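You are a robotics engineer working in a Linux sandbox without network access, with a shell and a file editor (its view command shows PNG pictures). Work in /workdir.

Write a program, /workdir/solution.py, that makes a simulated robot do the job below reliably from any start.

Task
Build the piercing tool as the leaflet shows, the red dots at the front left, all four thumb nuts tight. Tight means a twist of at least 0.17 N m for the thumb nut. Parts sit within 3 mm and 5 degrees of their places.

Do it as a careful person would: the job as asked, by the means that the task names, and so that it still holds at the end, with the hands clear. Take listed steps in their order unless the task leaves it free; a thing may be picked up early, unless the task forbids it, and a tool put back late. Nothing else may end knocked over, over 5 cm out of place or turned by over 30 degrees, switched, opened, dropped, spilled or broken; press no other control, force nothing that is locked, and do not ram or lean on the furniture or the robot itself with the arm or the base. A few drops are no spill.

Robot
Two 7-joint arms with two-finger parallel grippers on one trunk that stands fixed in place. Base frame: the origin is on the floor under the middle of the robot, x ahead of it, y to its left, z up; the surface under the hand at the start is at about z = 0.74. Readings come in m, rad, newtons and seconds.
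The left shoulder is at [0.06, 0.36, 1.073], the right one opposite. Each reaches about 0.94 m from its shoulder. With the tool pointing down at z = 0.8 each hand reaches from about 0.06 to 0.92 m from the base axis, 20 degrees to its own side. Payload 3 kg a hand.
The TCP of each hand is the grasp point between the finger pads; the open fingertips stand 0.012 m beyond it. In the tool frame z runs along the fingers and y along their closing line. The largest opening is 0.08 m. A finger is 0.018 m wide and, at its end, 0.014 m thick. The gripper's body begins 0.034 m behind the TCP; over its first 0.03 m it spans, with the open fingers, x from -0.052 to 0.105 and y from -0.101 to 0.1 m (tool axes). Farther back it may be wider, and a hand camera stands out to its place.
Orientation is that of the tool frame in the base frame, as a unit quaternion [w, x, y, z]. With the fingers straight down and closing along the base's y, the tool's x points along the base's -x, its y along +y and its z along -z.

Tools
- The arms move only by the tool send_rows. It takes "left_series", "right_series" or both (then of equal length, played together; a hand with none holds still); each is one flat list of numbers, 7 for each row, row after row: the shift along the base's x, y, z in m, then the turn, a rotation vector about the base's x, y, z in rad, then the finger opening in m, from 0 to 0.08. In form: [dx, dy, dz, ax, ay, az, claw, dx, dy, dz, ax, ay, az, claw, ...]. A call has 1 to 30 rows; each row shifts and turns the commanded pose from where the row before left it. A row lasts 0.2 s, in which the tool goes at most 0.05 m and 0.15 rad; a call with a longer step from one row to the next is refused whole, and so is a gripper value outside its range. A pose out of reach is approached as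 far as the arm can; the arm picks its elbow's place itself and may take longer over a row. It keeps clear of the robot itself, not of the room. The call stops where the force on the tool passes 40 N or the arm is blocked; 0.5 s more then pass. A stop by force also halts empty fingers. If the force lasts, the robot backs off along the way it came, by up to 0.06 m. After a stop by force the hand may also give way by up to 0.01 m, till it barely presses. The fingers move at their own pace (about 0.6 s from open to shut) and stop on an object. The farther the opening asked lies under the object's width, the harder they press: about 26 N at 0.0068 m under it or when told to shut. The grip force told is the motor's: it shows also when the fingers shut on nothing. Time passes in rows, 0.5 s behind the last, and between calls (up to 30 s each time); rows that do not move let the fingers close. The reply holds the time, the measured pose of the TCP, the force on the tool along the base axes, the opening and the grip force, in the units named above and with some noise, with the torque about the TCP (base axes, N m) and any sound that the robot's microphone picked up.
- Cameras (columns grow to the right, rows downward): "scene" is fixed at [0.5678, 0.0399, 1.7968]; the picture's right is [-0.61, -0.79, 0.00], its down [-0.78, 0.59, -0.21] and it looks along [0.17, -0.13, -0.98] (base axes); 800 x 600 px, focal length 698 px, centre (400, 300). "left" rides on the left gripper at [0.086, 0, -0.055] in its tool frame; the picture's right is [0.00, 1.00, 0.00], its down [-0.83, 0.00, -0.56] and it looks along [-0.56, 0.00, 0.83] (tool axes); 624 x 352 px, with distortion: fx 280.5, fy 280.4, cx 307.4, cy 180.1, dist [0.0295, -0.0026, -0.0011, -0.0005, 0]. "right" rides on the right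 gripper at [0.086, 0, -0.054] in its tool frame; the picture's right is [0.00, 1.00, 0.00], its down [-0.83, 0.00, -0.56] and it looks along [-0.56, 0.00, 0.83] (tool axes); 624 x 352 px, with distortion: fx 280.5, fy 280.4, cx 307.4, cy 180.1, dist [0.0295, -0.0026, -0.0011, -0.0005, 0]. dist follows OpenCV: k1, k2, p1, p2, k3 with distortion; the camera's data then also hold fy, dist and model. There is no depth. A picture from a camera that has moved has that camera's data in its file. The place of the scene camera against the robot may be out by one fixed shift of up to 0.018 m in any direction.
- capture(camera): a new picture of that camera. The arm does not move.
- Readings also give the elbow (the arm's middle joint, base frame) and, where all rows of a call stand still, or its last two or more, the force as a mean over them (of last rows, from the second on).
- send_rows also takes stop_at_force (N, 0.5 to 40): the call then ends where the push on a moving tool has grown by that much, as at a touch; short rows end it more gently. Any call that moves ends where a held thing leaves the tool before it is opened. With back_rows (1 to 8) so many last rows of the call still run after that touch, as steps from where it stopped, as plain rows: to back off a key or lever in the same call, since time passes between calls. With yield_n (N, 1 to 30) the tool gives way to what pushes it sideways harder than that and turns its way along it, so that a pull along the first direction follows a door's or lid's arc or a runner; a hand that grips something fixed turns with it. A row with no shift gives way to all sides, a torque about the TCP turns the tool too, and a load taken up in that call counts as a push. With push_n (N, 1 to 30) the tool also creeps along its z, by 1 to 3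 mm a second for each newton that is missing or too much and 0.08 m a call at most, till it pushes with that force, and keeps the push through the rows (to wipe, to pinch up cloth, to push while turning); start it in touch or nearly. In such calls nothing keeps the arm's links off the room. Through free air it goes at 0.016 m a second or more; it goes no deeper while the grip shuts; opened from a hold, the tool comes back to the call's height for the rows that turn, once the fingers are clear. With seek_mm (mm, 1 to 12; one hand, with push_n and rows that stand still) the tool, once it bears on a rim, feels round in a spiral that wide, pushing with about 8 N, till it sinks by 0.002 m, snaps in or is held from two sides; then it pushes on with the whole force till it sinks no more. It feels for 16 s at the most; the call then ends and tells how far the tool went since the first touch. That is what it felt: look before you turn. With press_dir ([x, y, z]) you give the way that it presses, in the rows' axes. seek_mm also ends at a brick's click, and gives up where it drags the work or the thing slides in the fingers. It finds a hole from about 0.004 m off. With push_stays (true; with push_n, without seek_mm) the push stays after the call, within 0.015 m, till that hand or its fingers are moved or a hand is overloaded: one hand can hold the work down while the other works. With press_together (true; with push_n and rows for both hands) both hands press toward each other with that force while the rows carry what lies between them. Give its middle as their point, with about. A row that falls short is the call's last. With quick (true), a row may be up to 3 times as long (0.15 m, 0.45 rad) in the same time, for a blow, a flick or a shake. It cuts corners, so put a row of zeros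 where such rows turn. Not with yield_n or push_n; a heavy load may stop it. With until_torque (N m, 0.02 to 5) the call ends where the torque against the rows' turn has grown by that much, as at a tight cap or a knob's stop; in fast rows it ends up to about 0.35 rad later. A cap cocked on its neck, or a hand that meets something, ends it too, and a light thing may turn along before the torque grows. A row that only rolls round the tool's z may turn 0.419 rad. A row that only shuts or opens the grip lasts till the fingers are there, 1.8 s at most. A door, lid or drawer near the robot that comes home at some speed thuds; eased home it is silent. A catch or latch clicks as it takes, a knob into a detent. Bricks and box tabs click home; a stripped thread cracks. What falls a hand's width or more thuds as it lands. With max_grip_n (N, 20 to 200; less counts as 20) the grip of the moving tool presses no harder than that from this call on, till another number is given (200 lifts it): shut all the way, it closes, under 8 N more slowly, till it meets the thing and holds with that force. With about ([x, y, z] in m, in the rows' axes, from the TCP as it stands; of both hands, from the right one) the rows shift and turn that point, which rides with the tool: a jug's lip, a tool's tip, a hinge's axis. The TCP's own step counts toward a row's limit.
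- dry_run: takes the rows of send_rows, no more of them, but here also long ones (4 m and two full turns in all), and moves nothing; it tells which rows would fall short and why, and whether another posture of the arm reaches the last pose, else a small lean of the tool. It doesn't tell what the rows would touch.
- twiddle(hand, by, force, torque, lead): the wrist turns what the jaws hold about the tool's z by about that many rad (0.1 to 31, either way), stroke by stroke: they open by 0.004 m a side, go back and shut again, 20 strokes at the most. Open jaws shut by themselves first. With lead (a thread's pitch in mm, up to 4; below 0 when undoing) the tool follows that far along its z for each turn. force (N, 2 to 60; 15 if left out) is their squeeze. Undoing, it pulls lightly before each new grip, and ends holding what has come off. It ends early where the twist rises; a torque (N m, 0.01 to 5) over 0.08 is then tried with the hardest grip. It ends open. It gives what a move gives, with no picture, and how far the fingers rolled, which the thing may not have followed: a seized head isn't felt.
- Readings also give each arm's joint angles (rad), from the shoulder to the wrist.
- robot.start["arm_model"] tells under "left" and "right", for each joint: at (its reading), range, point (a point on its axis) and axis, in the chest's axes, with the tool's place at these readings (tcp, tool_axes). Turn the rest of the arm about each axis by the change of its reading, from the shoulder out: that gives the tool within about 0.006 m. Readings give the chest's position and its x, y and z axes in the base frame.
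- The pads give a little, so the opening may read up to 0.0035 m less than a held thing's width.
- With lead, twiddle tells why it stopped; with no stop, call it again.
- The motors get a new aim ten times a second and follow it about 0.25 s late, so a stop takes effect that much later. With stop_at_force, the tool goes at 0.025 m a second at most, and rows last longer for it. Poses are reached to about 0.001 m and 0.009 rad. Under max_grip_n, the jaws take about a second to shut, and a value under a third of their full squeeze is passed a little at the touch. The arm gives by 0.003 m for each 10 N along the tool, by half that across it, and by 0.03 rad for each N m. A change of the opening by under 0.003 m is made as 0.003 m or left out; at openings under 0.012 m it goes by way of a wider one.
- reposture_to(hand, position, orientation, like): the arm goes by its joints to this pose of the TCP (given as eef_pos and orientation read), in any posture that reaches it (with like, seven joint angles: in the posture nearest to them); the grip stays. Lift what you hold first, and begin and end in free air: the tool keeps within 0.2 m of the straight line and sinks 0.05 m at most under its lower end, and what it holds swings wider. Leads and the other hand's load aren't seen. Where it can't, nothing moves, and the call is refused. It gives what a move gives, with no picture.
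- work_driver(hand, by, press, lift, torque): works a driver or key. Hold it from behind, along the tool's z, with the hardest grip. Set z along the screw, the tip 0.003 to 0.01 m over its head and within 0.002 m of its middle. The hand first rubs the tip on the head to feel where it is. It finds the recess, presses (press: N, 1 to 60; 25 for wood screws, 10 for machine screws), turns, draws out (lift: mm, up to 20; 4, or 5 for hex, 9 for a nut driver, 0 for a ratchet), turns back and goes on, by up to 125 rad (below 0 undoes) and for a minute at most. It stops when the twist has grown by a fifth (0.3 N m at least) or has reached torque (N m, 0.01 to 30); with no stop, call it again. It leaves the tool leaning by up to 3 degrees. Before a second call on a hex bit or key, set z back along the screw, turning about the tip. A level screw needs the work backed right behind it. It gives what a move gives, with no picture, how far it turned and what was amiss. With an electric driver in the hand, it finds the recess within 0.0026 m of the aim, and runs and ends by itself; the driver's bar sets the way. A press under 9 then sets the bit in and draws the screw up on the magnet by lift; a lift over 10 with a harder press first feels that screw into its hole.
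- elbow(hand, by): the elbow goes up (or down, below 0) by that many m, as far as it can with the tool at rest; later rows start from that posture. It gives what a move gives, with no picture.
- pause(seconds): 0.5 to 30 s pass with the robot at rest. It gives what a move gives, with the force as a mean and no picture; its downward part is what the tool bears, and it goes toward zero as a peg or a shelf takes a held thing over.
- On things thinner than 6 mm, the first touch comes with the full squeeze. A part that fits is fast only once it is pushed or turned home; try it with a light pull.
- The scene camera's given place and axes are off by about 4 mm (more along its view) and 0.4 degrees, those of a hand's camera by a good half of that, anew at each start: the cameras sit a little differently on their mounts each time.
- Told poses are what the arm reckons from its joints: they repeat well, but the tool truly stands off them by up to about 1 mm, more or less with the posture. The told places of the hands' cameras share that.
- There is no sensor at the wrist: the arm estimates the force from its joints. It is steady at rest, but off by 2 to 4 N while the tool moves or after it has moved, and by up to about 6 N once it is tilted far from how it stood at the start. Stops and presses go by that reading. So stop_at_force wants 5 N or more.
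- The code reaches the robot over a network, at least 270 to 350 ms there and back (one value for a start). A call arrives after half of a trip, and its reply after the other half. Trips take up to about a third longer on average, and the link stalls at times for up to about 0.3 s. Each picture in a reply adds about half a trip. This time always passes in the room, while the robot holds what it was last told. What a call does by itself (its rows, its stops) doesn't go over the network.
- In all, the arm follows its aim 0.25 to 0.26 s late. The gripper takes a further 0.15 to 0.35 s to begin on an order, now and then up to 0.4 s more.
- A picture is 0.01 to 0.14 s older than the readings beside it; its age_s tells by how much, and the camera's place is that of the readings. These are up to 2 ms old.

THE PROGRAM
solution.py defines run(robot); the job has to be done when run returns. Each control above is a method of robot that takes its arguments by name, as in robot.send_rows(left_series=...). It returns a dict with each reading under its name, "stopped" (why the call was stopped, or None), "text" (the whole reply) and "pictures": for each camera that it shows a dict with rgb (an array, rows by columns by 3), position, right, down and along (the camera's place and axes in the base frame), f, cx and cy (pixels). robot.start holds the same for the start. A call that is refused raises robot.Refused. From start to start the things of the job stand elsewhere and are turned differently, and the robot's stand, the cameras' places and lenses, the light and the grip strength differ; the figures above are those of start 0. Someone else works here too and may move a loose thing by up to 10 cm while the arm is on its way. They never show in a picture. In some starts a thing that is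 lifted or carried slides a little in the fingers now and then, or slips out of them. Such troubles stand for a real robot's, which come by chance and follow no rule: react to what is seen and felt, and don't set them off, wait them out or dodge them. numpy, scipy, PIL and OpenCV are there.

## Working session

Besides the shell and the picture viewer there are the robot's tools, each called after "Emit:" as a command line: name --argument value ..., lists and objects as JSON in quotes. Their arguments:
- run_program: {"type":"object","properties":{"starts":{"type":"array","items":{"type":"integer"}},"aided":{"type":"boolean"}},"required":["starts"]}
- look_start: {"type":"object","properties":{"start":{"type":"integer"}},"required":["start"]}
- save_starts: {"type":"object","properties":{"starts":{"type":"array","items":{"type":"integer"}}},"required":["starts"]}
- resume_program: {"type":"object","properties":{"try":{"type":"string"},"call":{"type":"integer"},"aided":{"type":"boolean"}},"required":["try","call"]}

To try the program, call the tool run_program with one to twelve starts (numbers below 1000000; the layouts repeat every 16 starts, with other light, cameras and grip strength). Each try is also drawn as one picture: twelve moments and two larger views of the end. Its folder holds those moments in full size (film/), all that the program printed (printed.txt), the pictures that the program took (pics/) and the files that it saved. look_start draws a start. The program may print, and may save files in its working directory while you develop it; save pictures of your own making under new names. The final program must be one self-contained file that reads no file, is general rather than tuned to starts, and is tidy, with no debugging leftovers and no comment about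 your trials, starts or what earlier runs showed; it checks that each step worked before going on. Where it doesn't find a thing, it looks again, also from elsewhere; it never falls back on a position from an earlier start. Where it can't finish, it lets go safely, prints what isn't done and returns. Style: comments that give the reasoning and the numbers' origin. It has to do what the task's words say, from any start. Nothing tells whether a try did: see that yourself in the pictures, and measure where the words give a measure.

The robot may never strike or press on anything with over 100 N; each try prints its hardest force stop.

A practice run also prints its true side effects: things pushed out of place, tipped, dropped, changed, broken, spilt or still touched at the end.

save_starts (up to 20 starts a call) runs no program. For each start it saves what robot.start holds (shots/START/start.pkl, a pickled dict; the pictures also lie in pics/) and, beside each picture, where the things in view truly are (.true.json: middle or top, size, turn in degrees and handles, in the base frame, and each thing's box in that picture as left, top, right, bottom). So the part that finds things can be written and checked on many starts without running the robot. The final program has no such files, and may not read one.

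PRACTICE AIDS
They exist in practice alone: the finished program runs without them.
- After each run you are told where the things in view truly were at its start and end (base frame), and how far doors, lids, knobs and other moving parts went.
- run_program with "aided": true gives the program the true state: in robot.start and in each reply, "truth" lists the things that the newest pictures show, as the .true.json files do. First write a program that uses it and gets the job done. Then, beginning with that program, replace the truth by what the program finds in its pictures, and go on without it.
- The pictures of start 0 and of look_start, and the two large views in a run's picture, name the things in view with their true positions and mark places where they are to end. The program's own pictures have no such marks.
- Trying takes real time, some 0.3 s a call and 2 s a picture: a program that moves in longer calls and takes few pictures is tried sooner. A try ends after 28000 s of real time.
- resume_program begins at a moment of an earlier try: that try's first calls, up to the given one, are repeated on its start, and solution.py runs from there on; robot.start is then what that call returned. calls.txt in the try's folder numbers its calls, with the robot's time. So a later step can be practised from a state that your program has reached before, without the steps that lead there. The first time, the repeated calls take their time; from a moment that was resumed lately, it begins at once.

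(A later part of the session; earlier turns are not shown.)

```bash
                    break
            pressed = stopped or arm.force[2] > 15
            arm.move(frame(arm.pose[:3, 3], tool[:3, :3]), shifted(tool, UP * 20), step=5)
            if pressed and abs(height) < 1.3:
                return
        if not pressed or abs(height) > 2.3:
            raise Setback(f"the {seat.name} stands {height:.1f} mm off its seat")

    def tighten(self, seat):
        """Run a nut down in strokes. Its last ones slip, which gives all the twist that the
        fingers have (some 0.2 N m), and the wrist then has to feel the twist asked for."""
        point = carry(self.place_of(seat), UP * TIP_HEIGHT[NUT])
        arm = self.nearest_arm(point)
        tool = grip_axes_over(point, self.stroke_start(arm), 0)
        self.travel(arm, shifted(tool, UP * 25), opening=NUT.width + SLACK)
        if arm.move(shifted(tool, UP * 6), step=4, stop_at_force=10):
            raise Setback(f"the fingers met something on the way to the {seat.name}")
        sink = 2 * PITCH * STROKE / (2 * np.pi)  # in a pair of strokes
        for height in np.arange(seat.rest - 2 * sink, -8 * sink, -sink):
            arm.move(shifted(tool, UP * max(height, 0.5)))
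            if arm.ratchet(STROKE, NUT.width + 7):
                raise Setback(f"the hand was stopped at the {seat.name}")
            if height < -sink and arm.feels_twist(TIGHT):
                arm.move(shifted(tool, UP * 0.5))
                arm.ratchet(STROKE, NUT.width + 7)
                arm.rise(25)
                self.seen_height(arm, seat, [], 0)
                return
        raise Setback(f"the {seat.name} does not get tight")

    def let_go(self, arm):
        """Empty a hand without dropping anything, and lift it clear."""
        arm.aim = arm.pose
        part = arm.load
        if part and arm.holds(part.shape):
            arm.rise(max(15, 900 - arm.aim[2, 3]), step=4, stop_at_force=20)
            part.pose = arm.pose @ arm.grip
            for spot in self.free_spots(part, arm):
                if plan := self.plan(arm, part, spot):
                    return self.put_down(arm, spot, plan[2])
        elif part:
            arm.load = None
            self.note_lost(part)
        if not arm.load:
            arm.set_fingers(arm.width + SLACK)
            arm.rise(max(0, 900 - arm.aim[2, 3]))

    def attempt(self, step, *arguments):
        """Do a step; after a setback, let go, look the table over anew and try again."""
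        for again in range(5):
            try:
                if again:
                    self.let_go(self.left)
                    self.let_go(self.right)
                if again or self.missing:
                    self.survey()
                return step(*arguments)
            except Setback as setback:
                print(f"setback: {setback}")
        raise Setback("five attempts have failed")


def run(robot):
    job, to_do = Assembler(robot), list(SEATS)
    try:
        job.attempt(job.bring_bolster)
        job.attempt(job.bring_stand)
        for seat in SEATS:
            job.attempt(job.install, seat)
            if seat.shape in BUTTONS:
                job.attempt(job.press_home, seat)
            if seat.shape is NUT:
                job.attempt(job.tighten, seat)
            to_do.remove(seat)
            print(f"in place: {seat.name}")
    except Setback as setback:
        print(f"{setback}; not done: " + ", ".join(seat.name for seat in to_do))
    for arm in (job.left, job.right):
        job.park(arm)
EOF
cat > dev/t_common.py <<'EOF'
import pickle, time
np.set_printoptions(precision=2,suppress=True,linewidth=200)
DEV=dict(n=0,job=None,t=time.time(),STATE=None)
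SH={s.name:s for s in [BOLSTER,DIE_PLATE,STRIPPER,HOLDER,BACKING,*BUTTONS,*PUNCHES,SPACER,NUT,SPRING,STAND]}
def dev_built(job):
    n=len(job.bolster.shape.solids)-len(BOLSTER.solids); k=0
    while n>0: n-=len(SEATS[k].shape.solids); k+=1
    return k
def dev_shape(k):
    sh=BOLSTER
    for s in SEATS[:k]: sh=sh.joined(s.shape,s.x,s.z)
    return sh
def dev_state(job):
    ix=job.parts.index
    return pickle.dumps(dict(parts=[(p.name,p.pose) for p in job.parts],missing=[(p.name,p.pose) for p in job.missing],built=dev_built(job),site=job.site,drawn=job.stand_drawn,
        arms=[(a.mount.error,ix(a.load) if a.load else None,a.grip,a.opening) for a in (job.left,job.right)]))
def dev_load(job,state):
    d=pickle.loads(state)
    job.parts,job.missing=([Part(SH[n],T) for n,T in d[k]] for k in ('parts','missing'))
    job.bolster=[p for p in job.parts+job.missing if p.shape is BOLSTER][0]; job.bolster.shape=dev_shape(d['built'])
    job.site,job.stand_drawn=d['site'],d['drawn']
    for a,(m,l,g,o) in zip((job.left,job.right),d['arms']):
        a.mount.error=m; a.load=None if l is None else job.parts[l]; a.grip=g; a.opening=o
    return d['built']
def dev_install():
    f=open('trace.txt','w')
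    def log(*a): print(*a,file=f,flush=True)
    DEV['log']=log
    init=Assembler.__init__
    def init2(self,robot): init(self,robot); DEV['job']=self
    Assembler.__init__=init2
    call=Link.call
    def call2(self,control,**a):
        r=call(self,control,**a); DEV['n']+=1; DEV['last']=r; R=self.readings
        side='left' if ('left_series' in a or a.get('hand')=='left' or a.get('camera')=='left') else 'right'
        opts={k:v for k,v in a.items() if not k.endswith('series') and k not in('camera','hand')}
        rows=np.reshape(a.get(side+'_series',np.zeros(7)),(-1,7))
        extra={k:v for k,v in r.items() if k not in ('text','pictures','taken','time_s','truth') and not k.startswith(('stop','left_','right_','chest','left joints','right joints'))}
        log(DEV['n'],R['time_s'],control,side[0],len(rows),rows[:,:3].sum(0)*1000,round(rows[-1,6]*1000,1),opts or '','->',np.array(R[side+'_eef_pos'])*1000,'F',R[side+'_wrist_force'],'w',round(R[side+'_gripper_width']*1000,1),R[side+'_grip_force'],(r.get('stopped') or '')[:110],extra or '')
        s=r.get('stopped') or ''
        if s and not any(k in s for k in('as much as was asked','it sank','torque asked')): print('STOP',DEV['n'],s[:110])
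        return r
    Link.call=call2
    look=Arm.look
    def look2(self):
        v=look(self); r=DEV['last']; v.n=DEV['n']
        pickle.dump(dict(n=DEV['n'],side=self.side,pic=r['pictures'][self.side],truth=r.get('truth'),tool=self.pose,width=self.width,state=dev_state(DEV['job'])),open('look_%04d.pkl'%DEV['n'],'wb'))
        return v
    Arm.look=look2
    def wrap(name):
        fn=getattr(Assembler,name)
        def w(self,*a,**k):
            log('#',name,[getattr(x,'name',None) or getattr(x,'side','') for x in a],'real',round(time.time()-DEV['t']))
            if name in('install','bring_bolster','bring_stand','tighten','press_home'): open('state_%04d.pkl'%DEV['n'],'wb').write(dev_state(self))
            g=a[0].grip if name=='measure_grip' else None
            r=fn(self,*a,**k)
            if name=='measure_grip': log('#   grip change',a[0].grip[:3,3]-g[:3,3],turn_vector(a[0].grip[:3,:3]@g[:3,:3].T)/DEG)
            if name=='seen_height': log('#   seen',r)
            if name=='choose': log('#   chose',r[0].side,r[1].middle,'tilt',round(norm(r[0].posture(r[2])[0])/DEG))
            return r
        setattr(Assembler,name,w)
    for n in 'survey take put_down measure_grip sight_tool seen_height choose install press_home tighten let_go bring_bolster bring_stand bring_plate pull_pillar free'.split(): wrap(n)
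    sup=support
    def sup2(part,views,others=()):
        r=sup(part,views,others)
        if len(views)==1: log('#   support',part.name,np.round(r,2),part.pose[:3,3])
        return r
    globals()['support']=sup2
    sinit=Setback.__init__
    def s2(self,*a): sinit(self,*a); log('# SETBACK',*a)
    Setback.__init__=s2
dev_install()
EOF
cat > dev/lib.py <<'EOF'
import glob,pickle,time,sys,os
exec(''.join(open(f).read() for f in sorted(glob.glob('/workdir/src/*.py'))))
exec(open('/workdir/dev/t_common.py').read().replace('\ndev_install()\n','\n'))
def draw(v,parts,others=None,sc=2,reach=2,crop=None):
    im=cv2.resize((v.image*255).astype(np.uint8)[...,::-1],None,fx=sc,fy=sc,interpolation=cv2.INTER_CUBIC)
    box=[]
    for p in parts:
        pts,tr,n,off,ok=v.match(p,others or parts,reach); ok=ok>GRAIN
        if not len(pts): continue
        uv=v.project(pts); box.append(uv)
        for q,o,k in zip(uv,off,ok):
            cv2.circle(im,tuple(np.round((q+0.5)*sc-0.5).astype(int)),1 if sc>2 else 0,(0,255,0) if k and abs(o)<0.7 else (255,0,255),-1)
    if crop and box:
        b=np.vstack(box); a=np.clip((b.min(0)-crop)*sc,0,None).astype(int); e=((b.max(0)+crop)*sc).astype(int); im=im[a[1]:e[1],a[0]:e[0]]
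    return np.ascontiguousarray(im[::-1,::-1])
def sheet(ims,fn='/workdir/v/a.png',W=1900):
    rows=[];cur=[];w=0
    for im in ims:
        im=im[:,:W]
        if w+im.shape[1]>W and cur: rows.append(cur);cur=[];w=0
        cur.append(im);w+=im.shape[1]
    rows.append(cur); out=[]; W=max(sum(i.shape[1] for i in r) for r in rows)
    for r in rows:
        H=max(i.shape[0] for i in r); o=np.zeros((H,W,3),np.uint8); x=0
        for i in r: o[:i.shape[0],x:x+i.shape[1]]=i; x+=i.shape[1]
        out.append(o)
    cv2.imwrite(fn,np.vstack(out))
class FakeRobot:
    class Refused(Exception): pass
    def __init__(s): s.start=pickle.load(open('/workdir/shots/0/start.pkl','rb'))
def load_look(f,M=None):
    d=pickle.load(open(f,'rb')); job=Assembler(FakeRobot()); dev_load(job,d['state']); arm=getattr(job,d['side'])
    v=View(d['pic'],M[d['side']] if M else arm.mount,d['tool'],d['width']); v.d=d; v.n=d['n']; v.job=job; v.arm=arm; v.parts=job.parts
    q=Rotation.from_matrix(d['tool'][:3,:3]).as_quat()
    arm.link.readings={**arm.link.readings,d['side']+'_eef_pos':d['tool'][:3,3]/1000,d['side']+'_orientation':[q[3],*q[:3]],d['side']+'_gripper_width':d['width']/1000}
    arm.aim=arm.pose
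    if arm.load: arm.load.pose=d['tool']@arm.grip
    return v
def load_looks(run,lo=0,hi=10**9,M=None):
    return [load_look(f,M) for f in sorted(glob.glob(f'/workdir/runs/{run}/look_*.pkl')) if lo<=int(f[-8:-4])<=hi]
EOF
cat > dev/looks.py <<'EOF'
exec(open('/workdir/dev/lib.py').read())
ims=[]
for a in sys.argv[1:]:
    if '_' in a: run=a; continue
    v=load_look(f'/workdir/runs/{run}/look_%04d.pkl'%int(a))
    im=draw(v,v.parts if os.environ.get('D','0')=='1' else [],sc=float(os.environ.get('SC',1.5)))
    cv2.putText(im,run+' '+a,(5,25),0,0.8,(0,255,255),2); ims.append(im)
sheet(ims)
EOF
python3 dev/build.py dev/t_common.py && ls shots | head -30 && python3 - <<'EOF'
exec(open('/workdir/dev/lib.py').read())
import json
for k in range(16):
    T={}
    for f in glob.glob(f'/workdir/shots/{k}/pics/*.true.json'):
        d=json.load(open(f)); d=d if isinstance(d,list) else d.get('things',d)
        for t in d: T[t['name']]=np.array(t['centre'])*1000
    print(k,[round(norm(T[n][:2]-(60,360))) for n in('small punch','medium punch','large punch') if n in T],{n:round(norm(T[n][:2]-(60,-360))) for n in('die plate','punch holder','stripper plate') if n in T})
EOF
```

```text
0
1
10
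11
12
13
14
15
2
3
4
5
6
7
8
9
0 [842, 830, 856] {'die plate': 846, 'punch holder': 723, 'stripper plate': 690}
1 [871, 900, 842] {'die plate': 863, 'punch holder': 674, 'stripper plate': 728}
2 [801, 808, 799] {'die plate': 869, 'punch holder': 719, 'stripper plate': 765}
3 [818, 834, 805] {'die plate': 808, 'punch holder': 643, 'stripper plate': 655}
4 [859, 884, 835] {'die plate': 807, 'punch holder': 777, 'stripper plate': 723}
5 [857, 876, 841] {'die plate': 851, 'punch holder': 683, 'stripper plate': 705}
6 [874, 855, 895] {'die plate': 872, 'punch holder': 701, 'stripper plate': 756}
7 [839, 849, 832] {'die plate': 809, 'punch holder': 771, 'stripper plate': 704}
8 [878, 887, 871] {'die plate': 848, 'punch holder': 732, 'stripper plate': 710}
9 [870, 897, 843] {'die plate': 863, 'punch holder': 748, 'stripper plate': 794}
10 [856, 895, 820] {'die plate': 866, 'punch holder': 658, 'stripper plate': 725}
11 [877, 896, 861] {'die plate': 843, 'punch holder': 774, 'stripper plate': 714}
12 [895, 900, 893] {'die plate': 831, 'punch holder': 745, 'stripper plate': 715}
13 [852, 853, 854] {'die plate': 844, 'punch holder': 626, 'stripper plate': 704}
14 [865, 878, 855] {'die plate': 831, 'punch holder': 712, 'stripper plate': 742}
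15 [833, 825, 844] {'die plate': 832, 'punch holder': 822, 'stripper plate': 682}Traceback (most recent call last):
  File "<stdin>", line 94, in <module>
ValueError: substring not found
```

```bash
cd /workdir && wc -l src/*.py dev/*.py && cat src/50_bench.py
```

```text
     9 src/00_head.py
    78 src/10_geometry.py
   195 src/20_shapes.py
   256 src/30_vision.py
   156 src/40_arm.py
   120 src/50_bench.py
   127 src/60_handling.py
   248 src/70_arranging.py
   230 src/80_assembling.py
    40 dev/base.py
     6 dev/build.py
    12 dev/g1.py
    46 dev/g2.py
    18 dev/g3.py
    33 dev/g4.py
    11 dev/lay.py
    40 dev/lib.py
     8 dev/looks.py
     5 dev/mkstate.py
    12 dev/s1.py
    22 dev/s2.py
    12 dev/s3.py
    10 dev/s4.py
     8 dev/s5.py
    10 dev/show.py
     5 dev/showsurvey.py
     8 dev/t_a.py
    16 dev/t_b.py
    72 dev/t_common.py
     7 dev/t_ins.py
     1 dev/t_state.py
    24 dev/t_survey.py
    23 dev/tune.py
    94 dev/vis.py
  1962 total
# ---------------------------------------------------------------- the bench

def floor_plan(parts):
    """A function that tells how far points lie from the nearest of the parts, seen from above."""
    free = np.ones(np.flip(AREA_HIGH - AREA_LOW).astype(int), np.uint8)
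    for part in parts:
        corners = carry(part.pose, np.vstack(part.shape.hulls))[:, :2] - AREA_LOW
        cv2.fillConvexPoly(free, cv2.convexHull(corners.round().astype(np.int32)), 0)
    distances = cv2.distanceTransform(free, cv2.DIST_L2, 5)

    def distance(points):
        at = (points[..., :2] - AREA_LOW).astype(int).clip(0, np.flip(free.shape) - 1)
        return distances[at[..., 1], at[..., 0]]
    return distance


class Bench:
    """The things on the table and the two arms that move among them."""

    # Camera places (x, y, z) with yaw and tilt in degrees. They show each spot from three sides
    # or more, and their spread of yaws lays bare how the camera sits on the hand.
    LOOKOUTS = {
        "right": [(600, -110, 1030, 0, 10), (700, 40, 1010, -70, 10), (760, -260, 1010, -80, 10),
                  (600, -430, 1030, 0, 10), (760, -580, 1020, 80, 10), (760, -390, 1010, 90, 10),
                  (880, -200, 1040, 175, 22)],
        "left": [(600, 170, 1030, 0, 10), (590, -30, 1030, 0, 10), (720, -60, 1010, 65, 10),
                 (760, 300, 1010, -95, 10), (880, 150, 1040, -185, 22)],
    }
    CAMERA = np.array([86.0, 0.0, -55.0])  # in the tool frame

    def __init__(self, robot):
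        link = Link(robot)
        self.left, self.right = Arm(link, "left"), Arm(link, "right")
        self.parts = []

    def clearance(self, arm, pose, opening, ignore=()):
        """The least gap in mm between the arm at a pose, with its load, and anything else."""
        wrist = arm.wrist(pose)
        cloud = np.vstack([np.zeros((1, 3))] + [
            part.skin for part in self.parts
            if part is not arm.load and part not in ignore
            and norm(part.middle - pose[:3, 3]) < part.shape.radius + 260])
        # Nothing stands above 875 mm, so only a low wrist and forearm (55 mm in radius) count.
        gaps = [50.0]
        if wrist[2] < 875 + 55 + 20:
            forearm = unit(arm.shoulder - wrist)
            nearest = wrist + ((cloud - wrist) @ forearm).clip(0)[:, None] * forearm
            gaps.append(norm(cloud - nearest).min() - 55)
        local = carry(inverse(pose), cloud)
        for solids in (finger_solids(opening), HAND_BODY):
            solids = np.array(solids)
            low, high = (solids[:, :3] - solids[:, 3:6]).min(0), (solids[:, :3] + solids[:, 3:6]).max(0)
            near = local[((local > low - 15) & (local < high + 15)).all(1)]
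            gaps.append(distance_to(solids, near).min(initial=15))
        return min(gaps)

    def load_clearance(self, arm, pose):
        if not arm.load:
            return 50.0
        at = pose @ arm.grip
        gaps = [carry(at, np.vstack(arm.load.shape.hulls))[:, 2].min() - TABLE]
        for part in self.parts:
            if part is not arm.load and norm(part.middle - at[:3, 3]) < part.shape.radius + 130:
                local = carry(inverse(at), part.skin)
                gaps.append(distance_to(arm.load.shape.solids, local).min())
        return min(gaps)

    def park(self, arm):
        """Draw an arm back behind the table's edge, out of the other's way and light."""
        rest = frame((400, 450 * arm.sign, 1050), tool_axes(0))
        if norm(arm.aim[:3, 3] - rest[:3, 3]) > 20:
            arm.move(shifted(arm.aim, UP * max(0, 950 - arm.aim[2, 3])), rest, step=48)

    def travel(self, arm, goal, opening=None):
        """Go up, across at the least height that leaves 12 mm to everything, and down."""
        self.park(self.right if arm is self.left else self.left)
        width = max(arm.width, opening or 0)
        # Someone may have moved a spring into the way, so everything passes over that height.
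        hang = -arm.grip[:3, 3] @ goal[2, :3] if arm.load else 12
        for level in np.arange(max(TABLE + SPRING.height + 10 + hang, goal[2, 3]), 1100, 10):
            start, end = (shifted(pose, UP * max(0, level - pose[2, 3])) for pose in (arm.aim, goal))
            if all(self.load_clearance(arm, pose) > 12 and self.clearance(arm, pose, width) > 12
                   for pose in [end, start] + arm.between(start, end, 15)):
                break
        # Separate calls keep the corners sharp.
        stopped = level - arm.aim[2, 3] > 2 and arm.move(start, step=25)
        stopped = stopped or arm.move(end, opening=opening, step=25 if arm.load else 45)
        if not stopped and norm(arm.pose[:3, 3] - end[:3, 3]) > 4:
            arm.aim = arm.pose
            stopped = arm.move(end)
        stopped = stopped or level - goal[2, 3] > 0 and arm.move(goal, step=12)
        if stopped or norm(arm.pose[:3, 3] - goal[:3, 3]) > 5:
            arm.aim = arm.pose
            raise Setback(f"the {arm.side} arm did not get to its goal ({stopped})")

    def look_round(self, arms):
        views = []
        for arm in arms:
            for x, y, z, yaw, tilt in self.LOOKOUTS[arm.side]:
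                axes = tool_axes(yaw * DEG, tilt * DEG)
                self.travel(arm, frame((x, y, z) - axes @ self.CAMERA, axes), opening=80)
                views.append(arm.look())
        return views

    def survey(self):
        views = self.look_round([self.right, self.left])
        mounts = [self.left.mount, self.right.mount]
        bolster = Part(BOLSTER, next(proposals(BOLSTER, views, [])))
        fit([bolster], views, mounts=mounts, reaches=(12, 9, 6, 4, 3, 2))
        self.parts = [bolster]
        for group in [[HOLDER], [STAND], [STRIPPER], [DIE_PLATE], [BACKING], [SPRING] * 2,
                      [NUT] * 4, BUTTONS, [SPACER] * 2, PUNCHES]:
            self.parts += search([Part(shape) for shape in group], views, self.parts,
                                 TABLE + 6 * (group is PUNCHES))
        fit(self.parts, views, mounts=mounts, reaches=(3, 2, 1.5, 1.5))

    def find(self, shape):
        return next(part for part in self.parts if part.shape is shape)
```

```bash
cd /workdir && cat src/00_head.py src/10_geometry.py src/20_shapes.py
```

```text
"""Build the piercing tool from its parts, as the leaflet shows.

The hand cameras look the table over, and shape models laid into their pictures tell where each
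thing is. The bolster is drawn to where both hands reach it. Then each part is gripped, held over
its seat, seen once more together with the tool, and lowered by touch. After any setback the hand
puts down what it holds, the table is looked over anew, and the step is tried again.

Lengths are in mm and angles in rad; poses are 4 by 4 matrices in the base frame.
"""
import itertools
from typing import NamedTuple

import cv2
import numpy as np
from scipy.spatial.transform import Rotation

TABLE = 740.0  # height of the table top, as the task gives it
UP = np.array([0.0, 0.0, 1.0])
DEG = np.pi / 180


class Setback(Exception):
    """A step did not work out; the text says what was seen or felt."""


# ---------------------------------------------------------------- geometry

def turn(vector):
    return Rotation.from_rotvec(vector).as_matrix()


def turn_vector(matrix):
    return Rotation.from_matrix(matrix).as_rotvec()


def frame(origin=(0, 0, 0), axes=None):
    pose = np.eye(4)
    pose[:3, 3] = origin
    if axes is not None:
        pose[:3, :3] = axes
    return pose


def flat(x, y, z=TABLE, yaw=0.0):
    """The pose of a thing that stands upright."""
    return frame((x, y, z), turn(UP * yaw))


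def shifted(pose, by):
    return frame(pose[:3, 3] + by, pose[:3, :3])


def inverse(pose):
    return frame(-pose[:3, 3] @ pose[:3, :3], pose[:3, :3].T)


def carry(pose, points):
    """Points given in a frame, expressed in the frame's parent."""
    return np.asarray(points, float) @ pose[:3, :3].T + pose[:3, 3]


def norm(vectors):
    return np.linalg.norm(vectors, axis=-1)


def unit(vectors):
    return vectors / (norm(vectors)[..., None] + 1e-12)


def heading(vector):
    return np.arctan2(vector[1], vector[0])


def along(angle):
    return np.array([np.cos(angle), np.sin(angle), 0.0])


def wrapped(angle):
    return (angle + np.pi) % (2 * np.pi) - np.pi


def swing(start, end):
    """The rotation vector of the shortest turn from one unit vector to another."""
    axis = np.cross(start, end)
    return unit(axis) * np.arctan2(norm(axis), start @ end)


# ---------------------------------------------------------------- shapes

def block(length, width, bottom, top, x=0.0, y=0.0, corner=0.0):
    """A solid: middle, half sizes and corner radius of an outline drawn up along z."""
    return (x, y, (bottom + top) / 2, length / 2, width / 2, (top - bottom) / 2, corner)


def rod(diameter, bottom, top, x=0.0):
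    return block(diameter, diameter, bottom, top, x, corner=diameter / 2)


def outline(solid, z, spacing):
    """Points round a solid's outline at a height, with the outline's direction at each."""
    x, y, _, half_x, half_y, _, corner = solid
    points, tangents = [], []
    count = max(4, round(corner * np.pi / 2 / spacing)) if corner > 2 else 1
    for k, signs in enumerate([(1, 1), (-1, 1), (-1, -1), (1, -1)]):
        middle = np.array([x + signs[0] * (half_x - corner), y + signs[1] * (half_y - corner), z])
        for angle in (k + (np.arange(count) + 0.5) / count) * np.pi / 2:
            points.append(middle + corner * along(angle))
            tangents.append(along(angle + np.pi / 2))
        out, ahead = along((k + 1) * np.pi / 2), along((k + 2) * np.pi / 2)
        length = 2 * ((half_y if k % 2 else half_x) - corner)
        steps = round(length / spacing)
        for step in range(steps):
            points.append(middle + corner * out + ahead * length * (step + 0.5) / steps)
            tangents.append(ahead)
    return np.array(points), np.array(tangents)


def hull_of(solid, grow=0.8):
    """Points whose convex hull covers a solid."""
    solid = np.array(solid) + grow * np.array([0, 0, 0, 1, 1, 1, 1])
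    return np.vstack([outline(solid, solid[2] + end * solid[5], 20)[0] for end in (-1, 1)])


def distance_to(solids, points):
    """Each point's distance from the nearest of the solids; below 0 it is inside."""
    solids = np.asarray(solids)[:, None]
    beyond = np.abs(points - solids[..., :3]) - solids[..., 3:6]
    corner = solids[..., 6]
    x, y, z = beyond[..., 0] + corner, beyond[..., 1] + corner, beyond[..., 2]
    aside = np.hypot(x.clip(0), y.clip(0)) + np.maximum(x, y).clip(max=0) - corner
    return (np.hypot(aside.clip(0), z.clip(0)) + np.maximum(aside, z).clip(max=0)).min(0)


def hidden_by(solids, points, eye, grow):
    """Which points have one of the solids, grown by so much, between them and the eye."""
    solids = np.asarray(solids)[:, None]
    start, ray, half = points - solids[..., :3], eye - points + 1e-9, solids[..., 3:6] + grow
    near, far = (-np.sign(ray) * half - start) / ray, (np.sign(ray) * half - start) / ray
    enter, leave = near.max(-1).clip(0), far.min(-1).clip(max=1)
    # Within its bounding box a rod is hit only if the ray comes near enough to its axis.
    closest = -(start[..., :2] * ray[:, :2]).sum(-1) / (ray[:, :2] ** 2).sum(-1)
    passing = norm(start[..., :2] + closest.clip(enter, leave)[..., None] * ray[:, :2])
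    is_rod = solids[..., 6] == solids[..., 3]
    return ((enter < leave) & (~is_rod | (passing < half[..., 0]))).any(0)


class Shape:
    """What a kind of thing is like, in its own frame: origin under its middle, x along it."""

    BEVEL = 0.5  # the broken edges show this far from the faces' planes

    def __init__(self, name, colour, solids, holes=(), dot=None):
        """The first solid is the body; the holes are rods, and dot is a red dot's place."""
        self.name, self.colour, self.dot = name, colour, dot
        self.solids, self.holes = np.array(solids), list(holes)
        self.round = self.solids[0, 6] == self.solids[0, 3]
        self.length, self.width = 2 * self.solids[0, 3:5]
        self.top = self.solids[0, 2] + self.solids[0, 5]
        self.height = (self.solids[:, 2] + self.solids[:, 5]).max()
        self.radius = np.hypot(max(self.length, self.width) / 2 + 10, self.height)

        # A row of edges holds a point, the edge's direction there and how far it is trusted:
        # flanks mirror their surroundings and lower rims lie in shade, so they count less.
        rims = [(*outline(s, s[2] + end * (s[5] - self.BEVEL), 2.5), trust)
                for s in solids for end, trust in ((-1, 0.3), (1, 1))]
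        rims += [(*outline(s, s[2] + end * s[5], 2.0), 1) for s in self.holes for end in (-1, 1)]
        self.rims = np.vstack([np.column_stack([points, tangents, np.full(len(points), trust)])
                               for points, tangents, trust in rims])

        self.hulls = [hull_of(solid) for solid in solids]
        skin = [outline(s, z, 3.0)[0] for s in solids
                for z in np.linspace(s[2] - s[5], s[2] + s[5], int(s[5] / 2) + 2)]
        skin += [self.face(s, 4.0) for s in solids]
        self.skin = np.vstack(skin)
        face = self.face(solids[0], self.width / 8)
        self.paint = face[distance_to([solids[0]], face - UP * self.solids[0, 5]) < -1]
        if self.holes:
            self.paint = self.paint[distance_to(self.holes, self.paint) > 0.8]

    @staticmethod
    def face(solid, spacing):
        """A grid of points on a solid's top."""
        x, y = (np.arange(-(half // spacing), half // spacing + 1) * spacing for half in solid[3:5])
        grid = np.array([(a, b, solid[5]) for a in x for b in y]) + solid[:3]
        return grid[distance_to([solid], grid) < 1e-6]

    def joined(self, other, x, z):
        """This shape with another one built in."""
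        shift = np.array([x, 0, z, 0, 0, 0, 0])
        return Shape(self.name, self.colour, [*self.solids, *other.solids + shift],
                     self.holes + [hole + shift for hole in other.holes])

    def edges(self, eye):
        """The edges that show from an eye, which is given in the shape's frame."""
        edges = [self.rims]
        for x, y, z, radius, _, half_height, corner in self.solids:
            towards = eye[:2] - (x, y)
            if corner == radius and norm(towards) > 2 * radius and half_height > 2:
                for side in (-1, 1):
                    angle = heading(towards) + side * np.arccos(radius / norm(towards))
                    foot = (x, y, z) + radius * along(angle)
                    edges += [[*foot + height * UP, *UP, 0.5]
                              for height in np.arange(1.5 - half_height, half_height - 1, 2.0)]
        edges = np.vstack(edges)
        return edges[~hidden_by(self.solids, edges[:, :3], eye, -0.1 - self.BEVEL)]


# The parts' sizes were measured in calibrated close-ups. +x is the tool's right end, and -y
# its front. Studs stand at +-52, pillars at +-98, the three stations at -26, -2 and 25.
STUDS, PILLARS, STATIONS = (-52, 52), (-98, 98), (-26, -2, 25)
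SIZES = ("small", "medium", "large")


def plate(name, colour, length, width, thickness, bores, solids=(), holes=()):
    holes = [rod(bore, 0, thickness, x) for x, bore in zip(STATIONS, bores)] + list(holes)
    return Shape(name, colour, [block(length, width, 0, thickness, corner=3), *solids], holes,
                 dot=(-38, 7.5 - width / 2, thickness))


BOLSTER = Shape("bolster", "blue", [
    block(236, 84, 0, 25, corner=8), rod(16, 25, 111, PILLARS[0]), rod(19, 25, 111, PILLARS[1]),
    *[rod(10, 25, 60, x) for x in STUDS], *[rod(7.5, 60, 69, x) for x in STUDS]])
DIE_PLATE = plate("die plate", "steel", 126, 44, 14, (13.7, 16.3, 19.3),
                  holes=[rod(10.4, 0, 14, x) for x in STUDS])
STRIPPER = plate("stripper plate", "brass", 126, 40, 10, (6, 8.5, 11),
                 holes=[rod(10.4, 0, 10, x) for x in STUDS])
HOLDER = plate("punch holder", "blue", 232, 44, 14, (8.5, 10.5, 12.5),
               solids=[*[rod(28, 14, 20, x) for x in PILLARS], *[rod(10, 14, 32, x) for x in STUDS],
                       *[rod(7.5, 32, 42, x) for x in STUDS]],
               holes=[rod(16.5, 0, 20, PILLARS[0]), rod(19.3, 0, 20, PILLARS[1])])
BACKING = Shape("backing plate", "black",
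                [block(126, 40, 11, 19, corner=3), *[block(22, 40, 0, 11, x) for x in STUDS]],
                [rod(10.2, 0, 19, x) for x in STUDS])
BUTTONS = [Shape(f"{size} die button", "black", [rod(outer, 0, 22)], [rod(bore, 0, 22)])
           for size, outer, bore in zip(SIZES, (13, 16, 19), (5, 7.5, 10))]
PUNCHES = [Shape(f"{size} punch", "steel",
                 [rod(shank + 6, 44, 55), rod(shank, 19, 44), rod(tip, 0, 19)])
           for size, shank, tip in zip(SIZES, (8, 10, 12), (4.5, 7, 9.5))]
SPACER = Shape("spacer", "steel", [rod(18.5, 0, 12)], [rod(10.6, 0, 12)])
NUT = Shape("thumb nut", "brass", [rod(25, 5, 15), rod(16, 0, 5)], [rod(8, 0, 15)])
SPRING = Shape("die spring", "brass", [rod(29.6, 0, 61)], [rod(20, 0, 61)])
STAND = Shape("punch stand", "wood", [block(170, 50, 0, 36)])
STAND_FLOOR = TABLE + 6  # where the punches' tips rest in it

# All that lies round the bolster, in kinds that look alike; large things first, as they hide most.
KINDS = [[HOLDER], [STAND], [STRIPPER], [DIE_PLATE], [BACKING], [SPRING] * 2, [NUT] * 4, BUTTONS,
         [SPACER] * 2, PUNCHES]


class Part:
    """One thing on the table, and where it was last seen."""

    def __init__(self, shape, pose=None):
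        self.shape, self.pose = shape, pose

    @property
    def name(self):
        return self.shape.name

    @property
    def middle(self):
        return carry(self.pose, UP * self.shape.height / 2)

    @property
    def skin(self):
        return carry(self.pose, self.shape.skin)


def finger_solids(opening):
    """The fingers in the tool frame: pads 18 by 14 mm, on links that splay towards the palm."""
    steps = [(18, 14, -6, 12, 0), (20, 18, -15, -6, 1), (21, 23, -34, -15, 3)]
    return [block(length, width, back, front, y=side * (opening / 2 + gap + width / 2))
            for length, width, back, front, gap in steps for side in (-1, 1)]


# The rest of the hand in the tool frame, as it shows in the other hand's camera: palm,
# connector, camera, the camera's stalk and the wrist.
HAND_BODY = [block(42, 208, -115, -34, corner=12), block(32, 36, -82, -45, x=-36),
             block(35, 26, -82, -49, x=93.5), block(60, 26, -100, -68, x=50),
             rod(92, -260, -110)]
```

```bash
cd /workdir && cat src/30_vision.py
```

```text
# ---------------------------------------------------------------- pictures

class Mount:
    """How a hand camera truly sits, relative to its told place and axes."""

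    # The task puts the error at some 2 to 3 mm and a quarter of a degree.
    SPREAD = np.array([3, 3, 3, 0.006, 0.006, 0.006])

    def __init__(self):
        self.error = np.zeros(6)


# Colours as logs of red over green, of blue over green and of brightness, each less the table's
# in the same picture, which takes out light and colour cast. Ranges as measured on the parts.
COLOURS = {
    "blue": ((-0.60, 0.22, -9), (-0.08, 0.70, 9)),
    "brass": ((0.05, -1.20, -9), (0.45, -0.36, 9)),
    "wood": ((0.22, -0.38, -9), (0.45, -0.15, 9)),
    "steel": ((0.045, -0.06, -0.7), (0.16, 0.12, 9)),
    "black": ((0.02, -0.02, -9), (0.18, 0.16, -0.3)),
    "red": ((0.45, -0.80, -9), (9, 0.60, 9)),
}
# The stretch of the table between its front edge and the leaflet, as far as the arms reach.
AREA_LOW, AREA_HIGH = np.array([540.0, -680.0]), np.array([1000.0, 440.0])


def area_grid(step, z):
    x, y = np.meshgrid(*map(np.arange, AREA_LOW, AREA_HIGH, (step, step)), indexing="ij")
    return np.stack([x, y, np.full(x.shape, z)], -1)


class View:
    """A picture with all that is needed to lay shapes into it."""

    def __init__(self, picture, mount, tool, opening):
        axes = np.column_stack([picture["right"], picture["down"], picture["along"]])
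        self.told = frame(1000 * np.asarray(picture["position"]), turn(turn_vector(axes)))
        self.focal = np.array([picture["f"], picture.get("fy", picture["f"])])
        self.centre = np.array([picture["cx"], picture["cy"]])
        self.distortion = picture.get("dist", np.zeros(5))
        self.mount, self.tool = mount, tool
        self.fingers = [carry(tool, hull_of(solid)) for solid in finger_solids(opening)]
        self.image = cv2.GaussianBlur(picture["rgb"].astype(np.float32) / 255, (0, 0), 0.6)
        self.tints = None

    @property
    def pose(self):
        return self.told @ frame(self.mount.error[:3], turn(self.mount.error[3:]))

    def project(self, points):
        local = carry(inverse(self.pose), points)
        depth = local[..., 2].clip(1e-3)
        x, y = (local[..., 0] / depth).clip(-2, 2), (local[..., 1] / depth).clip(-2, 2)
        k1, k2, p1, p2, k3 = self.distortion
        square = x * x + y * y
        gain = 1 + square * (k1 + square * (k2 + square * k3))
        bent = np.stack([x * gain + 2 * p1 * x * y + p2 * (square + 2 * x * x),
                         y * gain + 2 * p2 * x * y + p1 * (square + 2 * y * y)], -1)
        return bent * self.focal + self.centre

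    def shows(self, points, others=(), blots=()):
        """Which points are in the picture, and behind neither a finger nor one of the others.

        Blots are parts whose whole image is left out, whatever lies before or behind.
        """
        clear = np.zeros(self.image.shape[:2], np.uint8)
        clear[3:-3, 3:-3] = 1
        for hull in self.fingers + [carry(p.pose, hull) for p in blots for hull in p.shape.hulls]:
            hull = hull[carry(inverse(self.pose), hull)[:, 2] > 10]
            if len(hull):
                pixels = self.project(hull).round().astype(np.int32)
                cv2.fillConvexPoly(clear, cv2.convexHull(pixels), 0)
        pixels = self.project(points).round().astype(int).clip(0, np.flip(clear.shape) - 1)
        shown, eye = clear[pixels[..., 1], pixels[..., 0]] > 0, self.pose[:3, 3]
        if others and shown.any():
            middle = points[shown].mean(0)
            ray, spread = unit(middle - eye), norm(points[shown] - middle).max()
            for other in others:
                if norm(np.cross(other.middle - eye, ray)) < other.shape.radius + spread:
                    local = inverse(other.pose)
                    shown[shown] = ~hidden_by(other.shape.solids, carry(local, points[shown]),
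                                              carry(local, eye), 0.8)
        return shown

    @staticmethod
    def sample(image, pixels):
        pixels = np.atleast_3d(pixels.T).T.astype(np.float32)
        return cv2.remap(image, pixels[..., 0], pixels[..., 1], cv2.INTER_LINEAR)

    def has_colour(self, colour, points):
        if self.tints is None:
            red, green, blue = cv2.split(np.log(cv2.GaussianBlur(self.image, (0, 0), 0.7) + 0.02))
            tints = cv2.merge([red - green, blue - green, green])
            grid = area_grid(6, TABLE)
            table = self.sample(tints, self.project(grid))[self.shows(grid)]
            # Shadows outnumber highlights, so the lit table lies above the median brightness.
            self.tints = tints - np.float32([*np.median(table[:, :2], 0),
                                             np.percentile(table[:, 2], 70)])
        low, high = COLOURS[colour]
        tints = self.sample(self.tints, self.project(points)).reshape(points.shape)
        return ((tints > low) & (tints < high)).all(-1)

    def match(self, part, others, reach):
        """Look across each visible edge of a part, up to reach pixels off, for the picture's edge.

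        Returns the points, their trust, the unit normals in the picture, and the offsets in
        pixels and the contrasts of what was found along these.
        """
        edges = part.shape.edges(carry(inverse(part.pose), self.pose[:3, 3]))
        points = carry(part.pose, edges[:, :3])
        shown = self.shows(points, [other for other in others if other is not part])
        points, edges = points[shown], edges[shown]
        tangents, trust = edges[:, 3:6] @ part.pose[:3, :3].T, edges[:, 6]
        if not len(points):
            return points, trust, np.zeros((0, 2)), np.zeros(0), np.zeros(0)
        pixels = self.project(points)
        ahead = unit(self.project(points + 0.1 * tangents) - pixels)
        normals = ahead[:, ::-1] * (1, -1)
        offsets = np.arange(-reach - 1, reach + 1.01, 0.5)
        line = pixels[:, None] + normals[:, None] * offsets[:, None]
        before, on, after = (self.sample(self.image, line + k * ahead[:, None]) for k in (-1, 0, 1))
        profile = (before + on + after) / 3
        across = norm(profile[:, 2:] - profile[:, :-2])
        # What changes along the edge as well is grain, wear or some other edge that crosses it.
        strength = across - 0.5 * norm(after - before)[:, 1:-1] / 2
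        peaks = (across[:, 1:-1] >= across[:, :-2]) & (across[:, 1:-1] > across[:, 2:])
        nearness = np.exp(-0.5 * (offsets[2:-2] / (0.6 * reach)) ** 2)
        best = np.argmax(peaks * strength[:, 1:-1] * nearness, 1)
        rows = np.arange(len(points))
        low, top, high = (across[rows, best + k] for k in range(3))
        fine = 0.25 * (low - high) / np.minimum(low - 2 * top + high, -1e-9)
        contrasts = peaks[rows, best] * strength[rows, best + 1]
        return points, trust, normals, offsets[best + 2] + fine.clip(-0.25, 0.25), contrasts


GRAIN = 0.012  # contrast from one pixel to the next that a picture's grain seldom passes
# How far a fit may take a part from where it is expected: shifts in mm, then turns in rad.
ON_TABLE = np.array([20, 20, 1e-3, 1e-5, 1e-5, 0.3])


def fit(parts, views, others=(), spread=ON_TABLE, axes=np.eye(3), mounts=(), reaches=(5, 3, 2, 1.5)):
    """Move the parts, and the cameras' mounts if given, until their edges lie on the pictures'.

    Gauss-Newton with Cauchy weights; each round looks for the edges anew and less far off.
    The spread holds along the given axes.
    """
    unknowns = list(parts) + list(mounts)
    spreads = np.concatenate([spread] * len(parts) + [Mount.SPREAD] * len(mounts))
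    gone = np.concatenate([np.zeros(6 * len(parts))] + [mount.error for mount in mounts])
    scene = list(dict.fromkeys([*parts, *others]))
    for reach in reaches:
        slopes, misses, weights = [], [], []
        for view, part in itertools.product(views, parts):
            points, trust, normals, offsets, contrasts = view.match(part, scene, reach)
            camera = view.pose
            local = carry(inverse(camera), points)
            pull = np.column_stack([normals, -(normals * local[:, :2]).sum(1) / local[:, 2]])
            pull *= view.focal[0] / local[:, 2:]  # pixels for each mm that the point moves
            slope = np.zeros((len(points), len(unknowns), 6))
            if view.mount in mounts:
                slope[:, unknowns.index(view.mount)] = -np.hstack([pull, np.cross(local, pull)])
            pull = pull @ camera[:3, :3].T
            slope[:, unknowns.index(part)] = np.hstack(
                [pull @ axes, np.cross(points - part.middle, pull) @ axes])
            slopes.append(slope.reshape(len(points), len(gone)))
            misses.append(offsets)
            weights.append(trust * (contrasts / GRAIN / 3 - 0.2).clip(0, 1))
        slope, miss, weight = np.vstack(slopes) * spreads, np.hstack(misses), np.hstack(weights)
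        step = np.zeros(len(gone))
        for scale in np.geomspace(reach / 2, reach / 4, 6):
            weighted = slope.T * weight / (1 + ((miss - slope @ step) / scale) ** 2)
            step = np.linalg.solve(weighted @ slope + np.eye(len(gone)),
                                   weighted @ miss - gone / spreads)
        step *= spreads
        gone += step
        for unknown, change in zip(unknowns, step.reshape(-1, 6)):
            if unknown in mounts:
                unknown.error = unknown.error + change
            else:
                spin, middle = turn(axes @ change[3:]), unknown.middle
                unknown.pose = frame(middle + axes @ change[:3] - spin @ middle, spin) @ unknown.pose


def support(part, views, others=()):
    """The shares of a part's edges and of its colour that the pictures bear out."""
    others = [other for other in others if other is not part]
    borne, edges, paint = 0, 0, []
    for view in views:
        _, trust, _, offsets, contrasts = view.match(part, others, 2)
        borne += trust @ ((contrasts > GRAIN) & (np.abs(offsets) < 0.8))
        edges += trust.sum()
        points = carry(part.pose, part.shape.paint)
        paint.extend(view.has_colour(part.shape.colour, points)[view.shows(points, others)])
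    return borne / (edges + 3), sum(paint) / (len(paint) + 2)


def proposals(shape, views, known, base=TABLE):
    """Upright poses, best first, where the views agree on a shape's colour within its outline."""
    step = 1.5 if shape.round else 3.0
    grid = area_grid(step, base + shape.top)
    blots = [part for part in known if base == TABLE or part.shape is not STAND]
    shown = [view.shows(grid, blots=blots) for view in views]
    votes = sum(seen & view.has_colour(shape.colour, grid) for view, seen in zip(views, shown))
    evidence = votes / (sum(shown) + 0.3)

    body = np.array(shape.solids[0])
    inside = shape.paint[::max(1, len(shape.paint) // 60), :2]
    around = outline(body + (0, 0, 0, 4, 4, 0, 4), 0, 3 if shape.round else 8)[0][:, :2]
    span = int(shape.width / step) | 1
    cells = np.argwhere(cv2.blur(evidence, (span, span)) > 0.15)
    scored = []
    for yaw in [0] if shape.round else np.arange(-180, 0, 3) * DEG:
        def mean(points):
            at = cells[:, None] + (points @ turn(UP * yaw)[:2, :2].T / step).round().astype(int)
            at = at.clip(0, np.array(evidence.shape) - 1)
            return evidence[at[..., 0], at[..., 1]].mean(1)
        scored.append(np.column_stack([mean(inside) - 0.7 * mean(around), cells,
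                                       np.full(len(cells), yaw)]))
    scored = np.vstack(scored)
    while len(scored) and scored[:, 0].max() > 0.15:
        best = scored[scored[:, 0].argmax()]
        yield flat(*(AREA_LOW + step * best[1:3]), base, best[3])
        scored = scored[step * norm(scored[:, 1:3] - best[1:3]) > 0.8 * shape.width]


def dot_share(part, views):
    """In what share of the views that look onto a plate's red dot it shows there."""
    dot = carry(part.pose, [part.shape.dot])
    votes = [view.has_colour("red", dot)[0] for view in views if view.shows(dot)[0]]
    return sum(votes) / (len(votes) + 0.5)


def search(wanted, views, known, base=TABLE):
    """Give the wanted parts, which all look alike but for their size, the best places seen."""
    shapes = list(dict.fromkeys(part.shape for part in wanted))
    found = []
    places = proposals(shapes[len(shapes) // 2], views, known, base)
    tries = len(wanted) + (3 if shapes[0].round else 1)
    for pose, shape in itertools.product(itertools.islice(places, tries), shapes):
        # A plate seen from one side only seems nearer than it is, as its flank has its colour.
        for aside, end in itertools.product([0] if shape.round else [0, -8, 8],
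                                            [0, np.pi] if shape.dot else [0]):
            trial = Part(shape, pose @ flat(0, aside, 0, end))
            fit([trial], views, known, reaches=(7, 5, 3, 2, 1.5))
            edges, paint = support(trial, views, known)
            if edges > 0.5 and paint > 0.4:
                found.append((edges + (dot_share(trial, views) if shape.dot else 0), trial))
    placed = []
    for _, trial in sorted(found, key=lambda entry: -entry[0]):
        free = [part for part in wanted if part.shape is trial.shape and part not in placed]
        if free and all(norm(trial.middle - part.middle) > 12 for part in placed):
            free[0].pose = trial.pose
            placed.append(free[0])
    return placed
```

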